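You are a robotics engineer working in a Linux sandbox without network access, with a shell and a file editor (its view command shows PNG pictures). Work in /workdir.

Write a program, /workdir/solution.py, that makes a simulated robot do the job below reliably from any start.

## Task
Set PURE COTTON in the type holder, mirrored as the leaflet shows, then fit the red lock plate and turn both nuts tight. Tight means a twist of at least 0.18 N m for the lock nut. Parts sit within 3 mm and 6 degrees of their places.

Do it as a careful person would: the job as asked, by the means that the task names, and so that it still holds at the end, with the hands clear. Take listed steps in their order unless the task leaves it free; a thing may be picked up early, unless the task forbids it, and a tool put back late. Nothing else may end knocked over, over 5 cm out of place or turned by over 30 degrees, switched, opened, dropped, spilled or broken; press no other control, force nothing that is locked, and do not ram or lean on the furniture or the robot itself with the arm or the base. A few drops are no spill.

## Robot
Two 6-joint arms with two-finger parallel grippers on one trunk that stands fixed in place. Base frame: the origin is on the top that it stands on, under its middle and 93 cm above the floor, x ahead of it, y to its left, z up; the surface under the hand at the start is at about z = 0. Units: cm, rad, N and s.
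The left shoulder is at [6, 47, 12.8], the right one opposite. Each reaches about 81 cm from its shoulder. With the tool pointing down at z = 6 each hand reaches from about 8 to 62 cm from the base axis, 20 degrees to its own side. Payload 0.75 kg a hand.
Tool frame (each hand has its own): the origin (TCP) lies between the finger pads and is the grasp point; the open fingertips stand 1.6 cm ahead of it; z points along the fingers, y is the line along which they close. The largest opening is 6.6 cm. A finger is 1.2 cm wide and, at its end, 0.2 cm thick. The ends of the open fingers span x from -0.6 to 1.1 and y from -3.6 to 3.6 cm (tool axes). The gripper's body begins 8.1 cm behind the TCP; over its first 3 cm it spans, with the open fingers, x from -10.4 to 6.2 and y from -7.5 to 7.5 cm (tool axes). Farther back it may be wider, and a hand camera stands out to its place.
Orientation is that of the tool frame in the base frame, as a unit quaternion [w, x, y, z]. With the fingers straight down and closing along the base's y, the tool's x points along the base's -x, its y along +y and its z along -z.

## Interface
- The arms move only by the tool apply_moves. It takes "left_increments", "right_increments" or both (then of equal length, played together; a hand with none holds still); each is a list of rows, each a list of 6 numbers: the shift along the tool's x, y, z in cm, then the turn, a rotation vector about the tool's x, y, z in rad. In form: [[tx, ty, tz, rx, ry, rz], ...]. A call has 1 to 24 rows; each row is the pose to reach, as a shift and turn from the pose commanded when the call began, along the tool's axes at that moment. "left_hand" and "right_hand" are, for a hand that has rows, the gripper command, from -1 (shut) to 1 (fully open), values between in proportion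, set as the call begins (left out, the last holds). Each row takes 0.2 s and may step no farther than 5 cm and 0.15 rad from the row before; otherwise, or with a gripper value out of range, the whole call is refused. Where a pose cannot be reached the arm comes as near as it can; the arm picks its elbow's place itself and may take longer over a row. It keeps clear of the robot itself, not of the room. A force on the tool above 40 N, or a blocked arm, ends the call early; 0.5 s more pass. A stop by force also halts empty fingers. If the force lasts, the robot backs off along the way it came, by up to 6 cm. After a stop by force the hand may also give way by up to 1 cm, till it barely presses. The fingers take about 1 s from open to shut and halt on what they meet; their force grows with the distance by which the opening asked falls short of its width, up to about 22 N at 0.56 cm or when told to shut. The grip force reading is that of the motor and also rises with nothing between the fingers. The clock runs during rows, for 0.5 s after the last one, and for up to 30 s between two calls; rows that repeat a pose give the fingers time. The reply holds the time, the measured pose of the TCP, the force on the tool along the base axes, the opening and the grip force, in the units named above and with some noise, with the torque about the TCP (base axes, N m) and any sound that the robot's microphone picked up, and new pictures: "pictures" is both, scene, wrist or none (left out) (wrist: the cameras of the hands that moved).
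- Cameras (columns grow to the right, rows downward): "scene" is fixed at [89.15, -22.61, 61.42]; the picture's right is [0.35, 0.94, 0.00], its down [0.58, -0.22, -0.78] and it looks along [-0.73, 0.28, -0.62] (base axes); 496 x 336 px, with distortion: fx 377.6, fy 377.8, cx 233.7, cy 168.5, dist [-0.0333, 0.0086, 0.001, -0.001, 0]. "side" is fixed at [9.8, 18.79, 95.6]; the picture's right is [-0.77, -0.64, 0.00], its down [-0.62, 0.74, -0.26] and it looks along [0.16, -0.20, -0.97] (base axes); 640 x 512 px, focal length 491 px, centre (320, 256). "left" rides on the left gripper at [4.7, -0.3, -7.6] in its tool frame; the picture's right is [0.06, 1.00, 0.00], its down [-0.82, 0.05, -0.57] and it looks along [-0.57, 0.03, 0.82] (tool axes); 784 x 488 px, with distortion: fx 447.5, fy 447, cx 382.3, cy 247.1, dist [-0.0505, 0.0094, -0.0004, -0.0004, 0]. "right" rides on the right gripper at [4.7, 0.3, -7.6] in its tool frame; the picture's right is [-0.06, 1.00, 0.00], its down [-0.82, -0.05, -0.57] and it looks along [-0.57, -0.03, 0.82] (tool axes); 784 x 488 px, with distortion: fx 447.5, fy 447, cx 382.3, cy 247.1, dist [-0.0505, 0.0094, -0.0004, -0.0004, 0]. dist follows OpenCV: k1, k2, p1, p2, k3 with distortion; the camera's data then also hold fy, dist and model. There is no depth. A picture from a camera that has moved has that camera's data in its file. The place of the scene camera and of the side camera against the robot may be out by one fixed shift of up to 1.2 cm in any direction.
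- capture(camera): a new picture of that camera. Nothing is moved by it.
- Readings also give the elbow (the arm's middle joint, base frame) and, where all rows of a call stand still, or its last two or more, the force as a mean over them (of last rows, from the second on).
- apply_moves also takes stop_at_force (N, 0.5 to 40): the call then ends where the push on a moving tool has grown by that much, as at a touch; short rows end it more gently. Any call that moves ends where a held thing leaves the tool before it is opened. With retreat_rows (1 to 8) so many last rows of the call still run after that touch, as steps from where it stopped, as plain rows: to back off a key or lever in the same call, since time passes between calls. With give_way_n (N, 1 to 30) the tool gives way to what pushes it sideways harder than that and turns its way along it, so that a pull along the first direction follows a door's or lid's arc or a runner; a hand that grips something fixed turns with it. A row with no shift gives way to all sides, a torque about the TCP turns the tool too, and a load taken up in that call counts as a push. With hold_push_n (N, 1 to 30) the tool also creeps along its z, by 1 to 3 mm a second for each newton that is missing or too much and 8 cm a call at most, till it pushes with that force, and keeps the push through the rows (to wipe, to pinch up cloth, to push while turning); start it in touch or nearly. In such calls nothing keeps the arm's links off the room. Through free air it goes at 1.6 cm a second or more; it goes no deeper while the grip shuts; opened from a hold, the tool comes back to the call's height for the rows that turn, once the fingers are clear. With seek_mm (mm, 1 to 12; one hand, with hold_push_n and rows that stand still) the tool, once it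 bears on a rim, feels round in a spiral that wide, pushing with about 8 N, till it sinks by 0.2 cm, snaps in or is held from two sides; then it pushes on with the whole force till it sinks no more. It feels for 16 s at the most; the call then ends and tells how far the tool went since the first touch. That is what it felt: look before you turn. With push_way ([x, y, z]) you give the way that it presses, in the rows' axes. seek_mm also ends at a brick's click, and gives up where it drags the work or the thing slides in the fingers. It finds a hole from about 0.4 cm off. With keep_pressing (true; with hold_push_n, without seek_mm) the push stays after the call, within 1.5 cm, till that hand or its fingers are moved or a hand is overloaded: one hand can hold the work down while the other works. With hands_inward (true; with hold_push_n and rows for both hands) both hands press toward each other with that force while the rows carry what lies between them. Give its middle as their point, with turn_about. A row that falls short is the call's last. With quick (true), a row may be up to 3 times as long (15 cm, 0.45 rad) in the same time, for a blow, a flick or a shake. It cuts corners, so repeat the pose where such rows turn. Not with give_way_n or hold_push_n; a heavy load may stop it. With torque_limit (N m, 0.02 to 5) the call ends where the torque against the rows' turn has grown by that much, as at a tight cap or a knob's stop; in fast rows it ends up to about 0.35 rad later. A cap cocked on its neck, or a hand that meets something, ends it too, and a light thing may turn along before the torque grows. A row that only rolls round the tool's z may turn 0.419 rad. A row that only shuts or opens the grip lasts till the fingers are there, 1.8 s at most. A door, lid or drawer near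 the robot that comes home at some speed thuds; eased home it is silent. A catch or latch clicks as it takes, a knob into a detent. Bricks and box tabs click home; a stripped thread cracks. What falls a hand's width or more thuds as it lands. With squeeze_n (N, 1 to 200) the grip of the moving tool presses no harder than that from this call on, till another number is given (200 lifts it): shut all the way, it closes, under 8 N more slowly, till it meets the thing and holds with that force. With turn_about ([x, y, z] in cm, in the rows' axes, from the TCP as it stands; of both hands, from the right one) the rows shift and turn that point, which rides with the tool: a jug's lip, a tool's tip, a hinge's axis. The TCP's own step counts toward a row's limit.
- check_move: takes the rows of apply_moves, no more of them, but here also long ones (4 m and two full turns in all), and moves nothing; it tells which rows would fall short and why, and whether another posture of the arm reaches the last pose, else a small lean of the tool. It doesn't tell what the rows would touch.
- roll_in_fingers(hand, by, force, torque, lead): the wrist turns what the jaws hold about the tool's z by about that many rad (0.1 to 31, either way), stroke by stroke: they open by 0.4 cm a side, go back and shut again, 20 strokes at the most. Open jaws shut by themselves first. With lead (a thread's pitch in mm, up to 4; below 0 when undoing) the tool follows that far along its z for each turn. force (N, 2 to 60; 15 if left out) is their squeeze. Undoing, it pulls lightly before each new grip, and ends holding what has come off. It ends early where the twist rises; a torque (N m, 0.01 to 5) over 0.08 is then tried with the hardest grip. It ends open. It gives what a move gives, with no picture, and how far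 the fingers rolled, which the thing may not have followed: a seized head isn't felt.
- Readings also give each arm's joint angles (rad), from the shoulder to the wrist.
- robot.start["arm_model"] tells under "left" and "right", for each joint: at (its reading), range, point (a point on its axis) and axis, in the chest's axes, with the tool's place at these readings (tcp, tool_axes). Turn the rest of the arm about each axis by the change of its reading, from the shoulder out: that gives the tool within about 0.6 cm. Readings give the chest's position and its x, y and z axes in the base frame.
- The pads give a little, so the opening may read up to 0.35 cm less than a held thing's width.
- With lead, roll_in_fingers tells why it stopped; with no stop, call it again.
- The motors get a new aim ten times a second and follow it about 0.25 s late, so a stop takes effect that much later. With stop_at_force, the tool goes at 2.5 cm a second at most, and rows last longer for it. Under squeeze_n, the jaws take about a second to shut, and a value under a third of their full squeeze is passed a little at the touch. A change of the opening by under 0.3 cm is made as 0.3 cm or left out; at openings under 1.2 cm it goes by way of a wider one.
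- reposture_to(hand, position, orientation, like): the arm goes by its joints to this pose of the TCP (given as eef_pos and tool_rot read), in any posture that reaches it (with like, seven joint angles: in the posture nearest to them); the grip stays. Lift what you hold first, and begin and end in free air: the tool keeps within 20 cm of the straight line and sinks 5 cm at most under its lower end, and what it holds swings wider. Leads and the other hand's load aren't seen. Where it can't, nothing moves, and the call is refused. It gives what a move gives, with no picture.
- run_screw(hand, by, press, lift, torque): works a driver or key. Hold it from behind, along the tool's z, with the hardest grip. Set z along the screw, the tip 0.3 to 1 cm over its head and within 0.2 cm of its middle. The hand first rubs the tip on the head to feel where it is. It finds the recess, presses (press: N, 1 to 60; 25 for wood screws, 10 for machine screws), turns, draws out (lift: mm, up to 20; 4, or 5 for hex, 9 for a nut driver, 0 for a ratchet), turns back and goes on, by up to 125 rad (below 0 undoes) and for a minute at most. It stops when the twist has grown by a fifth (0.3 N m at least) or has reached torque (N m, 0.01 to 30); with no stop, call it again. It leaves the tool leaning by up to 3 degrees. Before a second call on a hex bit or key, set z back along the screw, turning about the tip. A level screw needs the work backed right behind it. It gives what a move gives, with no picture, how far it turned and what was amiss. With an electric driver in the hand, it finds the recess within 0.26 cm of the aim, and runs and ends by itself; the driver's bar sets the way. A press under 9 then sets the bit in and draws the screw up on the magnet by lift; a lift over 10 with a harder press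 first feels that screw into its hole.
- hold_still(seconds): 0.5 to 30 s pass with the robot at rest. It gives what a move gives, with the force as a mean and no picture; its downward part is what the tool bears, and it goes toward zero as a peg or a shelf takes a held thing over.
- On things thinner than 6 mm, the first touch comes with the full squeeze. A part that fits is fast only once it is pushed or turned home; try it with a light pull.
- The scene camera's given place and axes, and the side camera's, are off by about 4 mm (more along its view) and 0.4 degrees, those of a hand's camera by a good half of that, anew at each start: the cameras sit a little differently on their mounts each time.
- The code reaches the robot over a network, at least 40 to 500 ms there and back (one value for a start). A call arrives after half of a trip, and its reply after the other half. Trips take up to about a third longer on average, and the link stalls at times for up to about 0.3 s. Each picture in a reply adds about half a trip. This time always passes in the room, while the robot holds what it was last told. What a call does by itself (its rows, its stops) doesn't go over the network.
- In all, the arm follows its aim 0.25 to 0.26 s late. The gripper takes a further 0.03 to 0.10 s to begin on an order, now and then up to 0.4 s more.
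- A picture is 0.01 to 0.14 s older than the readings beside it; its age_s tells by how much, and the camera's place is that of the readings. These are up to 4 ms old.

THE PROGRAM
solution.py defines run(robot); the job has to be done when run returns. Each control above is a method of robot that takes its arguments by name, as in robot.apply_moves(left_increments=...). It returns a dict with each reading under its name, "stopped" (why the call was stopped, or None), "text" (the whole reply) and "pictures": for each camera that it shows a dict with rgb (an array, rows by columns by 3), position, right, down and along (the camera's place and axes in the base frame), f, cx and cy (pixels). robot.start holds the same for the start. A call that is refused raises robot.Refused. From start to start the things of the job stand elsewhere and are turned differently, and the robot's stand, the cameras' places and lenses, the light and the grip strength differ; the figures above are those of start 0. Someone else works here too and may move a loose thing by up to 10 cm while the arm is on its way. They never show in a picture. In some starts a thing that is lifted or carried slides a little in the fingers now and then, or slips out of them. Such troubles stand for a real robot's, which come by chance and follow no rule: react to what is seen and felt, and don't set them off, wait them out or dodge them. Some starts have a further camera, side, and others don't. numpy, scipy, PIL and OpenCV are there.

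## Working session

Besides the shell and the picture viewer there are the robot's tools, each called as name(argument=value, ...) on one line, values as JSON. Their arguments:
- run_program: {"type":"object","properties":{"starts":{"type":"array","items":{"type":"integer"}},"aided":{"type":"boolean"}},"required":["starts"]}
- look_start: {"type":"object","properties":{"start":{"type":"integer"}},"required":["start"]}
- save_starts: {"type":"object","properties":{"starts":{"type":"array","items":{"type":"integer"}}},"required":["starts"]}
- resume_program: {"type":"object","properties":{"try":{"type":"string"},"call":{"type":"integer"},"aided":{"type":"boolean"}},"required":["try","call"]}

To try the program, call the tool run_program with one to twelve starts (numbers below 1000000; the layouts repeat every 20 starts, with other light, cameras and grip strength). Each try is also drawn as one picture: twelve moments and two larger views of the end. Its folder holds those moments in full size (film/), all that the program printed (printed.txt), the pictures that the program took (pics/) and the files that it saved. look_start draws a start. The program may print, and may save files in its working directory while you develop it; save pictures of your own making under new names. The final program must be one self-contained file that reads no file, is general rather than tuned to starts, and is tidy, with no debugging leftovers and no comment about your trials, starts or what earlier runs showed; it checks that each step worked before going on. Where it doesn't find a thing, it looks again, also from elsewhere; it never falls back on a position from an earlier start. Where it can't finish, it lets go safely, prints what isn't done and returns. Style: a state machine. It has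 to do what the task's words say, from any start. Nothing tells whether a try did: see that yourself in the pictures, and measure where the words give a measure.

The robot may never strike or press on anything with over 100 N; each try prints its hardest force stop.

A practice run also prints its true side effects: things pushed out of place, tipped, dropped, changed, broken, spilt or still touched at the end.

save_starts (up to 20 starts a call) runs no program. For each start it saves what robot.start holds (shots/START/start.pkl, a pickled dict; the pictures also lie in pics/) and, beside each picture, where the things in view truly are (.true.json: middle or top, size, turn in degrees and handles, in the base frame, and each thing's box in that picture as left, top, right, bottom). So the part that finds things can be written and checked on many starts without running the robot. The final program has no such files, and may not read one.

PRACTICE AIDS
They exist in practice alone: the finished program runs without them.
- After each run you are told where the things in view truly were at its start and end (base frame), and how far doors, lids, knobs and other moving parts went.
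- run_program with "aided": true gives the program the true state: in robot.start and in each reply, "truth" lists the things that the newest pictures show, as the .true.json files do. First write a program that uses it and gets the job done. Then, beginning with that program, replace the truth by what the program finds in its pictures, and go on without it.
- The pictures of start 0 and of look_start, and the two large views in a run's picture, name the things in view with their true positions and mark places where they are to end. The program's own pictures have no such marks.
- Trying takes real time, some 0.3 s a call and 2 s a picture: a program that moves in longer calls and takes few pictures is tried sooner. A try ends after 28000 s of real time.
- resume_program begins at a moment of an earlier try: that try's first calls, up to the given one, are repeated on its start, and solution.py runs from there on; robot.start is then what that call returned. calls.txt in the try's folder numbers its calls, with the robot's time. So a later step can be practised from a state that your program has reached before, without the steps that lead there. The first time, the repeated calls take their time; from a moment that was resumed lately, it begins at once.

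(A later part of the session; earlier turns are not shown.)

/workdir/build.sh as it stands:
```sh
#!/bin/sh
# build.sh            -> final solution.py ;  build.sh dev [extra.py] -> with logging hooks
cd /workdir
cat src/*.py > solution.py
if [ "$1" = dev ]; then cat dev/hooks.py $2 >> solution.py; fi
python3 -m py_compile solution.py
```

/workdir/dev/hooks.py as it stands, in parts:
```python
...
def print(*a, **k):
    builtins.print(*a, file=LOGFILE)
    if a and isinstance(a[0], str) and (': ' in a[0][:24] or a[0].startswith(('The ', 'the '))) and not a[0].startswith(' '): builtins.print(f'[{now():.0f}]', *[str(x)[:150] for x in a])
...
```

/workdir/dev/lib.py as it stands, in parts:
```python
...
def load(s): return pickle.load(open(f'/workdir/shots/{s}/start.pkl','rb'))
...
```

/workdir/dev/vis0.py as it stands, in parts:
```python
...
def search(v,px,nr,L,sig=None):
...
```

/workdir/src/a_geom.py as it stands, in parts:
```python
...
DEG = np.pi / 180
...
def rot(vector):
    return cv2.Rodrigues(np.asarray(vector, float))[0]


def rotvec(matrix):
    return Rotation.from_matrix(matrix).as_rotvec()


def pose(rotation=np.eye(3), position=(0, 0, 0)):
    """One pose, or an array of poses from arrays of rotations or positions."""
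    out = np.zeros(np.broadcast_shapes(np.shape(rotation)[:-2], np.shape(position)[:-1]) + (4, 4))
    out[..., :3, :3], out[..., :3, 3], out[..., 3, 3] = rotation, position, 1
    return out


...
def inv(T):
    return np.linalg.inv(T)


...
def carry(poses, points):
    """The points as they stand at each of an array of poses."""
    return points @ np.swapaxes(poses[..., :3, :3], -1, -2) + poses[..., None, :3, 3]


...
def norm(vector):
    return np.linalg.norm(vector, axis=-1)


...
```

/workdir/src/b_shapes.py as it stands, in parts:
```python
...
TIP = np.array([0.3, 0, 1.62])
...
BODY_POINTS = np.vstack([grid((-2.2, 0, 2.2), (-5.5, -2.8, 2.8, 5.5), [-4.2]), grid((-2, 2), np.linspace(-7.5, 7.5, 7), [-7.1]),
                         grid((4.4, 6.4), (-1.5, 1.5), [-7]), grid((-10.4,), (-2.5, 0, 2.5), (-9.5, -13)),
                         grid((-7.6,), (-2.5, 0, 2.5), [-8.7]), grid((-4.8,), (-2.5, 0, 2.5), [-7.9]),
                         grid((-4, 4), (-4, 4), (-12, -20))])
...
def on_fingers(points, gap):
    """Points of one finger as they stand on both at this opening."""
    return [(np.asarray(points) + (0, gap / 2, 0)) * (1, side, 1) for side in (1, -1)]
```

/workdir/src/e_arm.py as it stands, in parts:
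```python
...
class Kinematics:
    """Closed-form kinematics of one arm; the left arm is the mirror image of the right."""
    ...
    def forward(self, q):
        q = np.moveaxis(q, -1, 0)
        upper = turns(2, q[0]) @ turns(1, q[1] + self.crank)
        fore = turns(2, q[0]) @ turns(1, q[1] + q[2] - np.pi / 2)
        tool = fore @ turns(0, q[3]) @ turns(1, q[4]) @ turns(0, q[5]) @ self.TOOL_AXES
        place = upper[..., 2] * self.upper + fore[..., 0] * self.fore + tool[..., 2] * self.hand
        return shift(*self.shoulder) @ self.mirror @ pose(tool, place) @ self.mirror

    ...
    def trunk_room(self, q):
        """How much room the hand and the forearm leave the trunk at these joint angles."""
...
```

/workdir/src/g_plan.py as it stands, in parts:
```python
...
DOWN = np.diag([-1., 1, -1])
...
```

```bash
cd /workdir; ./build.sh; R=$(ls runs | tail -1); echo $R; cd dev; cat > t74.py <<E
from lib import *
import re
st=load(7); K={s:Kinematics(s,st) for s in('left','right')}
O=pickle.load(open('/workdir/runs/$R/probe.pkl','rb'))
for s,W,t in O:
    if t!='every row is in reach':
        m=re.search(r'\(row (\d+): ([^;]*); (short by [^;)]*)',t)
        if not m: print(t[:100]); continue
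        k=int(m.group(1))-1; T=K[s].forward(W[k]); print(s[0],k,m.group(2)[:45],m.group(3),W[k],T[:3,3],'room %.1f'%K[s].trunk_room(W[k]))
E
python3 t74.py | sort -k3,8 | cut -c1-190 | head -90
```

```text
042_start7
l 21 joint 5 at its end (1 is at the shoulder) short by 1.8 cm and 3.91 rad [ 1.03 -0.24  1.15  0.24  1.7  -2.49] [18.64 16.91 44.82] room 29.1
l 21 joint 5 at its end (1 is at the shoulder) short by 2.1 cm and 4.294 rad [ 1.62  0.09  0.84 -0.04  1.92 -2.04] [ 4.99  8.6  40.76] room 11.7
l 21 joint 5 at its end (1 is at the shoulder) short by 2.1 cm and 4.974 rad [ 1.29  0.2   0.67 -0.05  1.78 -2.23] [19.16  4.98 42.85] room 20.1
l 22 joint 5 at its end (1 is at the shoulder) short by 1.6 cm and 0.262 rad [ 1.75 -1.24  2.25 -0.93  1.81 -0.33] [21.18 43.11 31.86] room 37.8
l 7 joint 5 at its end (1 is at the shoulder) short by 4.9 cm and 4.311 rad [ 1.43  0.21  0.75 -0.05  1.8  -2.32] [13.37  3.49 39.63] room 15.6
l 8 joint 5 at its end (1 is at the shoulder) short by 1.0 cm and 0.209 rad [ 2.05 -1.21  2.1  -0.5   1.78  2.3 ] [12.06 38.2  31.98] room 37.9
l 8 joint 5 at its end (1 is at the shoulder) short by 3.7 cm and 4.398 rad [ 1.04 -0.21  1.1   0.19  1.39 -2.42] [22.03 12.48 49.25] room 28.4
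l 8 joint 5 at its end (1 is at the shoulder) short by 3.9 cm and 3.857 rad [ 1.25  0.16  1.1  -0.16  1.37 -2.57] [24.2   1.49 33.82] room 20.6
l 8 joint 5 at its end (1 is at the shoulder) short by 4.2 cm and 4.049 rad [ 1.34  0.51  0.73 -0.32  1.79 -2.61] [23.64 -0.18 26.95] room 17.1
l 8 joint 5 at its end (1 is at the shoulder) short by 4.4 cm and 3.822 rad [ 1.44  0.33  0.73  0.31  1.78 -1.96] [ 6.22 -0.32 35.72] room 9.8
r 19 joint 5 at its end (1 is at the shoulder) short by 1.4 cm and 3.979 rad [ 0.92  0.04  1.42 -0.29  1.06 -2.54] [ 39.44 -11.51  30.38] room 32.2
r 22 joint 5 at its end (1 is at the shoulder) short by 1.5 cm and 4.119 rad [ 1.32 -0.4   1.67 -0.75  1.   -2.19] [ 26.05 -14.35  42.85] room 26.7
r 22 joint 5 at its end (1 is at the shoulder) short by 2.6 cm and 4.102 rad [ 1.49 -0.13  1.1  -0.15  1.95 -2.19] [ 11.29 -16.3   41.04] room 19.3
r 8 joint 5 at its end (1 is at the shoulder) short by 0.6 cm and 0.122 rad [ 2.33 -1.17  2.09 -0.54  2.01  2.15] [ 11.97 -39.83  30.77] room 37.8
r 8 joint 5 at its end (1 is at the shoulder) short by 1.2 cm and 0.192 rad [ 2.39 -1.12  1.92 -0.66  1.86 -0.05] [ 11.47 -35.97  37.19] room 36.3
r 8 joint 5 at its end (1 is at the shoulder) short by 2.7 cm and 3.456 rad [ 0.96  0.01  1.14  0.1   1.43 -2.86] [29.98 -9.59 37.98] room 31.4
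r 8 joint 5 at its end (1 is at the shoulder) short by 3.0 cm and 3.979 rad [ 0.83 -0.09  1.06  0.53  1.58 -2.55] [ 23.96 -12.33  45.75] room 32.0
r 8 joint 5 at its end (1 is at the shoulder) short by 3.5 cm and 4.294 rad [ 0.96 -0.16  1.38 -0.46  1.   -2.75] [ 37.64 -14.95  43.45] room 35.9
l 8 joint 5, 6 at its end (1 is at the shoulder) short by 0.9 cm and 1.082 rad [ 1.29 -0.39  1.66  0.56  2.04 -2.23] [ 2.12 26.54 34.72] room 21.0
l 14 joint 6 at its end (1 is at the shoulder) short by 0.2 cm and 0.75 rad [ 1.25 -0.59  2.42 -0.24  0.96 -2.18] [17.38 25.24 15.06] room 22.8
l 14 joint 6 at its end (1 is at the shoulder) short by 0.3 cm and 0.89 rad [ 1.22 -0.17  2.12  0.11  1.18 -2.35] [13.98 19.18 12.38] room 16.1
l 15 joint 6 at its end (1 is at the shoulder) short by 0.3 cm and 0.838 rad [ 1.22  0.1   1.94 -0.19  0.9  -2.21] [22.53 10.82  8.96] room 15.5
l 15 joint 6 at its end (1 is at the shoulder) short by 0.6 cm and 0.768 rad [ 1.09  0.21  1.55 -0.22  1.17 -2.35] [30.63  8.17 16.41] room 21.1
l 16 joint 6 at its end (1 is at the shoulder) short by 0.4 cm and 0.628 rad [ 1.04 -0.33  1.75 -0.13  1.47 -2.51] [23.66 22.07 28.33] room 27.8
l 16 joint 6 at its end (1 is at the shoulder) short by 0.6 cm and 0.611 rad [ 1.13 -0.14  1.63  0.31  1.08 -2.52] [19.36  6.55 29.94] room 20.1
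l 17 joint 6 at its end (1 is at the shoulder) short by 0.4 cm and 0.559 rad [ 0.98 -0.26  1.77 -0.06  1.36 -2.58] [25.45 20.12 25.79] room 27.8
l 17 joint 6 at its end (1 is at the shoulder) short by 0.4 cm and 1.047 rad [ 1.5  -0.69  2.46  0.08  1.08 -2.03] [ 5.99 26.49 14.57] room 20.8
l 18 joint 6 at its end (1 is at the shoulder) short by 0.5 cm and 0.942 rad [ 1.42  0.09  1.51 -0.59  1.47 -2.21] [22.95  9.01 24.6 ] room 15.7
l 19 joint 6 at its end (1 is at the shoulder) short by 0.1 cm and 0.75 rad [ 1.08 -0.17  1.44  0.17  1.46 -2.43] [20.58 12.33 33.96] room 24.4
l 19 joint 6 at its end (1 is at the shoulder) short by 0.2 cm and 0.681 rad [ 1.62 -0.77  2.23 -0.02  0.81 -2.01] [ 5.07 18.56 28.95] room 16.2
l 19 joint 6 at its end (1 is at the shoulder) short by 0.3 cm and 0.559 rad [ 1.42 -0.5   2.55 -0.74  0.51 -1.8 ] [17.02 18.67 13.73] room 18.2
l 19 joint 6 at its end (1 is at the shoulder) short by 0.4 cm and 0.611 rad [ 0.85 -0.41  2.23 -0.62  1.16 -2.45] [31.6  34.14 18.86] room 34.2
l 19 joint 6 at its end (1 is at the shoulder) short by 0.4 cm and 0.82 rad [ 1.13 -0.12  1.84 -0.48  1.31 -2.3 ] [28.69 19.53 21.24] room 25.3
l 19 joint 6 at its end (1 is at the shoulder) short by 0.7 cm and 0.698 rad [ 1.13  0.22  1.17  0.06  1.43 -2.47] [25.58  3.03 26.97] room 21.3
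l 20 joint 6 at its end (1 is at the shoulder) short by 0.4 cm and 0.82 rad [ 1.18 -0.35  1.53 -0.    1.65 -2.33] [17.32 19.99 35.52] room 25.4
l 20 joint 6 at its end (1 is at the shoulder) short by 0.4 cm and 0.873 rad [ 1.2   0.42  1.26 -0.33  1.87 -2.41] [26.15 12.4  17.38] room 18.7
l 20 joint 6 at its end (1 is at the shoulder) short by 0.4 cm and 1.047 rad [ 2.18 -0.98  2.01 -0.21  1.72 -1.57] [ 2.75 35.12 31.96] room 30.3
l 20 joint 6 at its end (1 is at the shoulder) short by 0.7 cm and 0.89 rad [ 1.37 -0.19  1.87 -0.14  1.24 -2.2 ] [15.46 13.86 20.86] room 15.2
l 20 joint 6 at its end (1 is at the shoulder) short by 0.7 cm and 1.344 rad [ 1.76 -0.74  2.69  0.21  1.02 -1.86] [-0.48 32.29  8.69] room 23.2
l 20 joint 6 at its end (1 is at the shoulder) short by 1.1 cm and 1.518 rad [ 2.02 -0.66  1.72 -0.09  1.96 -1.59] [ 0.99 32.81 35.12] room 26.0
l 21 joint 6 at its end (1 is at the shoulder) short by 0.1 cm and 0.436 rad [ 0.96 -0.37  2.34 -0.36  0.56 -2.35] [28.63 21.49 15.37] room 26.8
l 21 joint 6 at its end (1 is at the shoulder) short by 0.1 cm and 0.75 rad [ 1.09 -0.15  2.38 -0.64  0.64 -2.06] [27.16 22.01  7.56] room 22.8
l 21 joint 6 at its end (1 is at the shoulder) short by 0.1 cm and 0.908 rad [ 1.36  0.57  0.89 -0.42  1.78 -2.36] [24.01  0.91 19.93] room 13.2
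l 21 joint 6 at its end (1 is at the shoulder) short by 0.2 cm and 0.419 rad [ 0.94 -0.27  2.35 -0.46  0.66 -2.53] [29.56 24.15 11.48] room 27.1
l 21 joint 6 at its end (1 is at the shoulder) short by 0.2 cm and 0.489 rad [ 0.07 -0.69  2.75  0.83  1.22  2.58] [16.98 32.39 11.12] room 30.6
l 21 joint 6 at its end (1 is at the shoulder) short by 0.2 cm and 0.681 rad [ 1.16 -0.05  1.91 -0.68  1.21 -2.43] [31.16 18.94 18.63] room 24.4
l 21 joint 6 at its end (1 is at the shoulder) short by 0.2 cm and 0.733 rad [ 1.23 -0.57  1.76 -0.16  1.55 -2.35] [17.15 25.1  34.01] room 27.1
l 21 joint 6 at its end (1 is at the shoulder) short by 0.2 cm and 0.855 rad [ 1.2   0.4   1.46 -0.09  1.5  -2.42] [22.77  8.9  10.31] room 15.4
l 21 joint 6 at its end (1 is at the shoulder) short by 0.2 cm and 0.855 rad [ 1.51 -0.44  2.41  0.42  0.93 -2.36] [ 1.08 21.15 12.72] room 14.6
l 21 joint 6 at its end (1 is at the shoulder) short by 0.2 cm and 1.222 rad [ 1.49 -0.27  1.77 -0.02  1.8  -2.03] [ 8.55 22.76 25.73] room 16.6
l 21 joint 6 at its end (1 is at the shoulder) short by 0.3 cm and 0.716 rad [ 1.09 -0.11  1.97 -0.35  0.93 -2.28] [28.64 15.26 17.21] room 23.3
l 21 joint 6 at its end (1 is at the shoulder) short by 0.3 cm and 0.977 rad [ 1.1   0.06  1.99 -0.31  1.4  -2.33] [24.57 24.08 10.48] room 22.5
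l 21 joint 6 at its end (1 is at the shoulder) short by 0.3 cm and 1.047 rad [ 1.39  0.21  1.61 -0.01  1.18 -2.12] [14.11  3.6  13.82] room 7.3
l 21 joint 6 at its end (1 is at the shoulder) short by 0.4 cm and 0.768 rad [ 1.13  0.33  1.18 -0.42  1.67 -2.46] [32.2  10.22 22.67] room 23.7
l 21 joint 6 at its end (1 is at the shoulder) short by 0.4 cm and 1.117 rad [ 1.47  0.17  1.49 -0.18  1.99 -2.18] [12.37 16.25 21.48] room 11.2
l 21 joint 6 at its end (1 is at the shoulder) short by 0.6 cm and 0.908 rad [ 1.25  0.1   1.33  0.07  1.35 -2.24] [19.18  3.31 27.49] room 15.9
l 21 joint 6 at its end (1 is at the shoulder) short by 0.6 cm and 1.134 rad [ 1.47  0.02  1.79 -0.19  1.17 -1.97] [13.24  8.4  16.5 ] room 9.7
l 21 joint 6 at its end (1 is at the shoulder) short by 0.7 cm and 0.908 rad [ 1.46 -0.02  1.83 -0.58  0.99 -2.  ] [19.92  6.59 19.52] room 13.2
l 22 joint 6 at its end (1 is at the shoulder) short by 0.1 cm and 0.297 rad [ 0.58 -0.05  1.54  0.31  1.76 -2.92] [29.6  24.19 26.6 ] room 35.9
l 22 joint 6 at its end (1 is at the shoulder) short by 0.1 cm and 0.436 rad [ 0.96 -0.45  1.89 -0.    1.6  -2.77] [19.9  27.22 26.46] room 28.5
l 22 joint 6 at its end (1 is at the shoulder) short by 0.2 cm and 0.401 rad [ 1.38 -0.86  2.04  0.09  0.9  -2.39] [ 9.71 21.09 38.94] room 23.3
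l 22 joint 6 at its end (1 is at the shoulder) short by 0.2 cm and 0.855 rad [ 1.5  -0.36  1.88 -0.74  1.21 -2.  ] [20.81 15.22 30.89] room 20.1
l 22 joint 6 at its end (1 is at the shoulder) short by 0.3 cm and 0.593 rad [ 1.08  0.21  1.64 -0.46  0.91 -2.43] [35.07  7.04 15.52] room 23.6
l 22 joint 6 at its end (1 is at the shoulder) short by 0.3 cm and 0.96 rad [ 1.26  0.5   0.82  0.01  1.69 -2.24] [21.79 -1.8  24.1 ] room 15.9
l 22 joint 6 at its end (1 is at the shoulder) short by 0.4 cm and 0.419 rad [ 1.09  0.2   1.59  0.55  0.75 -2.72] [24.47 -3.02 19.63] room 17.2
l 22 joint 6 at its end (1 is at the shoulder) short by 0.4 cm and 0.454 rad [ 1.27 -0.45  2.48 -0.53  0.47 -2.11] [19.74 18.02 14.21] room 19.2
l 22 joint 6 at its end (1 is at the shoulder) short by 0.4 cm and 0.559 rad [ 1.33 -0.53  2.1  -0.35  0.71 -2.08] [18.69 13.9  29.66] room 20.9
l 22 joint 6 at its end (1 is at the shoulder) short by 0.4 cm and 0.611 rad [ 1.22  0.08  1.61  0.43  1.23 -2.62] [13.2   4.19 21.04] room 12.2
l 22 joint 6 at its end (1 is at the shoulder) short by 0.4 cm and 1.03 rad [ 1.17 -0.17  2.14 -0.49  1.54 -2.24] [23.45 30.22 15.29] room 24.1
l 22 joint 6 at its end (1 is at the shoulder) short by 0.6 cm and 0.82 rad [ 1.21  0.37  1.41  0.76  1.46 -2.58] [ 8.93  0.22 17.91] room 7.6
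l 22 joint 6 at its end (1 is at the shoulder) short by 0.6 cm and 0.89 rad [ 1.32  0.66  0.71 -0.2   1.79 -2.33] [22.87 -2.39 19.2 ] room 13.8
l 22 joint 6 at its end (1 is at the shoulder) short by 0.8 cm and 1.641 rad [ 2.05 -0.46  2.42 -0.23  1.21 -1.37] [ 0.8  27.9  11.29] room 18.1
l 22 joint 6 at its end (1 is at the shoulder) short by 0.9 cm and 1.1 rad [ 1.47  0.19  1.65 -0.02  1.22 -2.07] [10.63  5.33 13.36] room 6.4
l 22 joint 6 at its end (1 is at the shoulder) short by 0.9 cm and 1.239 rad [ 1.57 -0.26  2.52 -0.02  0.84 -1.92] [ 6.21 25.17  4.22] room 16.0
l 23 joint 6 at its end (1 is at the shoulder) short by 2.0 cm and 1.257 rad [ 1.94 -0.27  2.16 -0.74  0.8  -1.2 ] [ 2.08  9.88 19.4 ] room 5.4
l 5 joint 6 at its end (1 is at the shoulder) short by 1.1 cm and 0.716 rad [ 1.12 -0.02  1.99 -1.01  0.75 -1.9 ] [35.37 12.82 18.95] room 24.2
l 6 joint 6 at its end (1 is at the shoulder) short by 0.4 cm and 0.698 rad [ 1.27 -1.    2.34 -0.05  1.6  -2.28] [10.31 36.61 21.36] room 31.1
l 6 joint 6 at its end (1 is at the shoulder) short by 0.7 cm and 0.838 rad [ 1.21 -0.16  2.14 -0.76  1.17 -2.21] [28.68 23.14 16.13] room 23.7
l 6 joint 6 at its end (1 is at the shoulder) short by 0.7 cm and 0.855 rad [ 1.13 -0.28  2.3  -0.69  1.01 -2.08] [27.86 26.23 13.68] room 26.4
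l 6 joint 6 at its end (1 is at the shoulder) short by 1.0 cm and 1.292 rad [ 1.52 -0.2   2.3  -0.27  1.25 -1.91] [12.24 25.25  9.27] room 16.7
l 6 joint 6 at its end (1 is at the shoulder) short by 1.3 cm and 1.065 rad [ 1.6  -0.23  2.17 -0.74  1.06 -1.66] [16.74 15.04 17.31] room 13.3
l 7 joint 6 at its end (1 is at the shoulder) short by 0.3 cm and 0.454 rad [ 0.71 -0.46  2.34 -0.76  0.85 -2.48] [35.28 35.37 18.81] room 37.1
l 7 joint 6 at its end (1 is at the shoulder) short by 0.3 cm and 0.646 rad [ 0.9  -0.35  2.19 -0.15  1.33 -2.57] [22.9  30.26 15.11] room 28.5
l 7 joint 6 at its end (1 is at the shoulder) short by 0.3 cm and 0.681 rad [ 1.06 -0.4   2.45 -0.3   1.18 -2.52] [20.17 33.11  9.86] room 27.5
l 7 joint 6 at its end (1 is at the shoulder) short by 0.4 cm and 0.262 rad [ 1.2  -0.4   2.17 -0.15  0.52 -2.58] [21.1  11.85 23.7 ] room 19.6
l 7 joint 6 at its end (1 is at the shoulder) short by 0.4 cm and 0.489 rad [ 0.84 -0.15  1.95 -0.14  1.01 -2.6 ] [32.48 21.09 17.72] room 30.5
l 7 joint 6 at its end (1 is at the shoulder) short by 0.4 cm and 0.681 rad [ 0.89  0.03  2.08 -0.07  1.16 -2.57] [25.76 24.38  7.28] room 25.0
l 7 joint 6 at its end (1 is at the shoulder) short by 0.4 cm and 0.838 rad [ 1.11  0.03  1.92 -0.3   1.59 -2.46] [23.52 25.18 13.98] room 23.1
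l 7 joint 6 at its end (1 is at the shoulder) short by 0.4 cm and 0.942 rad [ 1.5  -0.56  2.13 -0.51  1.77 -2.24] [16.48 32.58 24.19] room 26.7
l 7 joint 6 at its end (1 is at the shoulder) short by 0.5 cm and 0.803 rad [ 1.17 -0.46  2.04  0.1   1.61 -2.43] [12.28 26.95 22.1 ] room 23.0
```

```bash
cd /workdir/dev; cat > t75.py <<'E'
from lib import *
import re
st=load(7); K={s:Kinematics(s,st) for s in('left','right')}
O=pickle.load(open('/workdir/runs/042_start7/probe.pkl','rb')); n=0
print(K['left'].limits.T)
for s,W,t in O:
    side=1 if s=='left' else -1
    P=pose(rot(Z*side*-20*DEG)@DOWN,(27,41*side,22)); r=rotvec((inv(P)@K[s].forward(W))[:,:3,:3]); jump=np.flatnonzero(norm(np.diff(r,axis=0))>2.5)
    first=jump[0]+1 if len(jump) else 99
    if t!='every row is in reach':
        m=re.search(r'\(row (\d+): ([^;]*); (short by [^;)]*)',t)
        if not m: print(t[:100]); continue
        k=int(m.group(1))-1; T=K[s].forward(W[k])
        if k>=first: n+=1; continue
        print(s[0],k,m.group(2)[:32],m.group(3),W[k],T[:3,3],'room %.1f'%K[s].trunk_room(W[k]))
print('wraps',n)
E
python3 t75.py | sort -k3,8 | cut -c1-170 | head -70
```

```text
wraps 256
[[-3.05 -1.82  0.03 -3.05 -1.83 -3.05]
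 [ 3.05  1.22  3.11  3.05  2.2   3.05]]
l 22 joint 5 at its end (1 is at the  short by 1.6 cm and 0.262 rad [ 1.75 -1.24  2.25 -0.93  1.81 -0.33] [21.18 43.11 31.86] room 37.8
l 8 joint 5 at its end (1 is at the  short by 1.0 cm and 0.209 rad [ 2.05 -1.21  2.1  -0.5   1.78  2.3 ] [12.06 38.2  31.98] room 37.9
r 8 joint 5 at its end (1 is at the  short by 0.6 cm and 0.122 rad [ 2.33 -1.17  2.09 -0.54  2.01  2.15] [ 11.97 -39.83  30.77] room 37.8
r 8 joint 5 at its end (1 is at the  short by 1.2 cm and 0.192 rad [ 2.39 -1.12  1.92 -0.66  1.86 -0.05] [ 11.47 -35.97  37.19] room 36.3
l 10 the arm can't take that pose fro short by 1.2 cm and 0.052 rad [ 1.32 -1.2   2.17 -0.58  1.45  1.22] [19.09 39.59 33.83] room 39.1
l 8 the arm can't take that pose fro short by 0.9 cm and 0.122 rad [ 1.35 -1.37  2.52 -0.18  1.48  2.3 ] [11.47 39.19 19.62] room 36.1
l 8 the arm can't take that pose fro short by 1.5 cm and 0.087 rad [ 0.7  -1.09  1.95 -0.1   1.58  0.97] [16.36 41.02 36.16] room 40.4
l 9 the arm can't take that pose fro short by 3.5 cm and 0.175 rad [ 1.59 -0.97  2.09 -0.27  1.62  1.66] [11.08 33.73 30.16] room 31.7
r 7 the arm can't take that pose fro short by 1.6 cm and 0.07 rad [ 0.37 -1.22  2.24  0.64  1.5  -0.12] [ 10.06 -32.65  31.7 ] room 30.7
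r 8 the arm can't take that pose fro short by 0.4 cm and 0.017 rad [ 0.34 -1.17  2.19  0.23  1.63 -0.12] [ 13.37 -39.52  28.6 ] room 36.5
r 9 the arm can't take that pose fro short by 2.2 cm and 0.087 rad [ 1.57 -1.15  2.32 -0.12  1.15  0.98] [  8.34 -29.72  28.8 ] room 27.0
l 20 the arm would meet the robot's b short by 0.2 cm and 0.07 rad [ 0.01 -0.67  2.72  0.63  1.26 -0.07] [16.86 35.7   9.63] room 33.3
l 20 the arm would meet the robot's b short by 0.6 cm and 0.175 rad [ 0.11 -0.25  2.59  0.54  1.29  0.87] [17.33 35.87  6.82] room 34.5
l 21 the arm would meet the robot's b short by 1.2 cm and 0.14 rad [ 2.33 -1.48  2.75 -0.28  1.32 -0.75] [ 3.39 36.36 13.93] room 30.5
l 21 the arm would meet the robot's b short by 1.9 cm and 0.052 rad [ 1.7  -0.8   2.69 -0.14  1.2  -0.35] [ 7.05 34.47  8.97] room 23.0
l 21 the arm would meet the robot's b short by 2.1 cm and 0.087 rad [ 1.66 -0.99  2.85  0.19  0.84  1.84] [ 1.86 31.88  7.83] room 25.6
l 22 the arm would meet the robot's b short by 0.5 cm and 0.017 rad [ 2.09 -0.91  2.78 -0.06  1.08 -0.  ] [ 0.8  35.71  7.5 ] room 24.9
l 22 the arm would meet the robot's b short by 0.9 cm and 0.017 rad [ 1.81 -0.63  2.64 -0.11  1.16  2.61] [ 4.73 33.11  8.04] room 25.1
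l 22 the arm would meet the robot's b short by 1.6 cm and 0.035 rad [ 1.66 -0.94  2.74 -0.21  1.15  1.68] [ 8.66 34.46  9.17] room 26.9
l 22 the arm would meet the robot's b short by 2.2 cm and 0.192 rad [ 2.11 -0.33  2.62 -0.39  1.26 -0.83] [ 6.33 33.46  6.05] room 22.6
l 22 the arm would meet the robot's b short by 2.5 cm and 0.105 rad [ 1.48 -0.63  2.66  0.03  1.19  1.49] [ 6.57 34.33  7.48] room 24.4
l 22 the arm would meet the robot's b short by 2.6 cm and 0.244 rad [ 0.5  -0.11  2.55  0.41  1.39  0.99] [11.46 35.01  5.96] room 30.4
l 23 the arm would meet the robot's b short by 0.7 cm and 0.035 rad [ 0.66 -0.44  2.88  1.27  0.79  0.01] [11.71 25.44  6.07] room 21.9
l 23 the arm would meet the robot's b short by 1.4 cm and 0.122 rad [ 1.06 -0.76  2.67 -0.01  1.25  0.66] [11.94 37.05  8.78] room 29.1
l 23 the arm would meet the robot's b short by 1.6 cm and 0.14 rad [ 1.   -0.22  2.56  0.25  1.37  2.24] [ 7.6  35.42  6.18] room 26.0
l 23 the arm would meet the robot's b short by 2.1 cm and 0.175 rad [ 2.1  -0.72  2.73 -0.    1.15 -0.15] [ 0.2  37.05  6.61] room 24.5
l 23 the arm would meet the robot's b short by 2.2 cm and 0.192 rad [ 0.7  -0.6   2.79  0.66  1.19  0.47] [ 6.27 31.88  7.23] room 25.9
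l 23 the arm would meet the robot's b short by 2.7 cm and 0.209 rad [ 0.46 -0.34  2.75  0.43  1.18 -0.92] [ 9.87 36.46  3.91] room 30.1
l 23 the arm would meet the robot's b short by 3.7 cm and 0.297 rad [ 1.31 -0.4   2.66  0.12  1.21  2.55] [ 6.5  36.06  4.93] room 26.0
l 6 the arm would meet the robot's b short by 0.5 cm and 0.017 rad [ 1.73 -1.    2.71 -0.25  1.22  1.86] [ 8.7  34.52 10.94] room 27.5
l 7 the arm would meet the robot's b short by 0.8 cm and 0.105 rad [ 0.65 -1.11  2.83  0.55  1.22 -2.49] [ 8.1  33.18 10.34] room 28.2
l 7 the arm would meet the robot's b short by 0.9 cm and 0.07 rad [ 2.27 -1.24  2.84 -0.58  1.56  1.12] [12.31 37.41 10.63] room 31.1
l 7 the arm would meet the robot's b short by 1.3 cm and 0.14 rad [ 0.9  -0.39  2.52  0.1   1.28 -1.71] [13.37 34.54  7.8 ] room 24.9
l 7 the arm would meet the robot's b short by 2.2 cm and 0.157 rad [ 0.08 -0.73  2.82  0.68  1.23  0.33] [14.07 34.44  8.36] room 31.5
l 8 the arm would meet the robot's b short by 0.8 cm and 0.122 rad [ 1.99 -0.99  2.76 -0.49  1.43 -0.19] [11.66 36.94 10.59] room 26.7
l 8 the arm would meet the robot's b short by 0.9 cm and 0.157 rad [ 1.94 -0.61  2.64 -0.3   1.45 -1.17] [ 8.6  37.26  9.38] room 26.5
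l 8 the arm would meet the robot's b short by 1.5 cm and 0.052 rad [ 1.77 -0.94  2.88  0.01  0.84  0.49] [ 3.13 33.07  5.71] room 24.6
l 8 the arm would meet the robot's b short by 1.7 cm and 0.157 rad [ 1.07 -0.87  2.79  0.16  1.06  2.65] [ 9.46 34.85  6.87] room 29.1
l 8 the arm would meet the robot's b short by 2.2 cm and 0.209 rad [ 0.46 -1.33  2.84  0.66  1.36  1.62] [ 7.15 33.   12.4 ] room 29.8
l 8 the arm would meet the robot's b short by 2.8 cm and 0.052 rad [ 0.78 -0.47  2.64  0.34  1.23  0.1 ] [10.08 34.27  6.88] room 27.2
l 8 the arm would meet the robot's b short by 3.1 cm and 0.244 rad [ 1.47 -0.75  2.77  0.12  0.97 -1.15] [ 5.42 32.75  6.31] room 24.1
l 8 the arm would meet the robot's b short by 3.2 cm and 0.279 rad [ 1.04 -0.3   2.72  0.57  1.06 -2.57] [ 4.05 31.75  3.76] room 22.9
l 9 the arm would meet the robot's b short by 0.5 cm and 0.035 rad [ 1.62 -0.78  2.89 -0.82  0.83  2.48] [16.1  31.36  7.23] room 27.3
l 9 the arm would meet the robot's b short by 1.2 cm and 0.087 rad [ 0.68 -0.95  2.83  0.37  1.01 -0.09] [12.22 34.1   7.75] room 29.7
l 9 the arm would meet the robot's b short by 1.7 cm and 0.122 rad [ 0.24 -0.03  2.51  0.49  1.37  0.51] [15.63 35.17  5.55] room 31.7
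l 9 the arm would meet the robot's b short by 2.4 cm and 0.349 rad [ 2.36 -0.63  2.65 -0.31  1.47 -0.42] [ 4.72 37.25  9.58] room 27.0
l 9 the arm would meet the robot's b short by 2.9 cm and 0.157 rad [ 2.25 -0.46  2.87 -0.9   0.71  1.23] [ 3.8  28.14  3.22] room 20.9
l 9 the arm would meet the robot's b short by 2.9 cm and 0.209 rad [ 0.89 -0.13  2.47  0.09  1.36  1.85] [12.9  35.8   5.56] room 27.5
l 9 the arm would meet the robot's b short by 5.2 cm and 0.332 rad [ 1.33 -0.5   2.78 -0.04  0.82 -1.05] [10.06 33.07  2.53] room 22.3
r 22 the arm would meet the robot's b short by 0.8 cm and 0.122 rad [ 2.6  -0.76  2.72 -0.57  1.73  0.61] [  9.79 -36.88  13.07] room 26.2
r 8 the arm would meet the robot's b short by 1.2 cm and 0.157 rad [ 0.01 -1.09  2.77  0.6   1.6   1.99] [  9.47 -35.62  12.46] room 31.5
r 9 the arm would meet the robot's b short by 2.1 cm and 0.14 rad [ 1.81 -0.72  2.64  0.02  1.19  2.02] [  2.32 -33.92   9.13] room 24.1
```

```bash
cd /workdir/dev; cat > t76.py <<'E'
from lib import *
import re
st=load(7); K={s:Kinematics(s,st) for s in('left','right')}
O=pickle.load(open('/workdir/runs/042_start7/probe.pkl','rb')); bad=[]; good=[]
HP=np.vstack([BODY_POINTS,*on_fingers([TIP],6.6)])
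for s,W,t in O:
    side=1 if s=='left' else -1; T=K[s].forward(W)
    P=pose(rot(Z*side*-20*DEG)@DOWN,(27,41*side,22)); r=rotvec((inv(P)@T)[:,:3,:3]); jump=np.flatnonzero(norm(np.diff(r,axis=0))>2.5)
    first=jump[0]+1 if len(jump) else 99
    d=norm((carry(T,HP)-K[s].shoulder)[...,:2]).min(-1)
    m=re.search(r'\(row (\d+): ([^;]*);',t); k=int(m.group(1))-1 if m else 24
    good+=[(d[i],W[i,1],W[i,2]) for i in range(k)]
    if m and k<first: bad.append((d[k],W[k,1],W[k,2],'body' in m.group(2)))
bad=np.array(bad); good=np.array(good)
print(np.sort(bad[bad[:,3]==1][:,0])); print(bad[bad[:,3]==0])
for th in(8,10,12,13,14,16): print(th,(good[:,0]<th).mean())
E
python3 t76.py
```

```text
[ 0.39  0.52  0.63  1.25  2.37  2.42  2.43  2.67  2.7   3.18  3.71  3.85  4.1   4.32  4.39  4.7   4.78  4.93  4.97  5.14  5.4   5.62  5.81  5.84  5.89  5.99  6.11  6.25
  6.7   6.77  6.77  7.18  7.29  7.43  8.    8.08  8.88  9.12  9.16 10.12 10.25]
[[ 1.32 -1.17  2.09  0.  ]
 [ 1.27 -1.17  2.19  0.  ]
 [ 1.31 -1.15  2.32  0.  ]
 [ 2.16 -1.22  2.24  0.  ]
 [ 2.4  -1.12  1.92  0.  ]
 [ 0.21 -1.09  1.95  0.  ]
 [ 3.5  -1.24  2.25  0.  ]
 [ 2.7  -1.2   2.17  0.  ]
 [ 3.59 -0.97  2.09  0.  ]
 [ 1.09 -1.37  2.52  0.  ]
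 [ 0.57 -1.21  2.1   0.  ]]
8 0.03413920908565405
10 0.05413308851031997
12 0.08140365194328267
13 0.09799721173790336
14 0.11887517426638104
16 0.1799109116256928
```

```bash
cd /workdir && cat build.sh && wc -l src/*
```

```text
#!/bin/sh
# build.sh            -> final solution.py ;  build.sh dev [extra.py] -> with logging hooks
cd /workdir
cat src/*.py > solution.py
if [ "$1" = dev ]; then cat dev/hooks.py $2 >> solution.py; fi
python3 -m py_compile solution.py
   107 src/a_geom.py
   189 src/b_shapes.py
   233 src/c_vision.py
   328 src/d_find.py
   339 src/e_arm.py
   184 src/f_bench.py
   162 src/g_plan.py
   189 src/h_skills.py
   506 src/i_job.py
  2237 total
```

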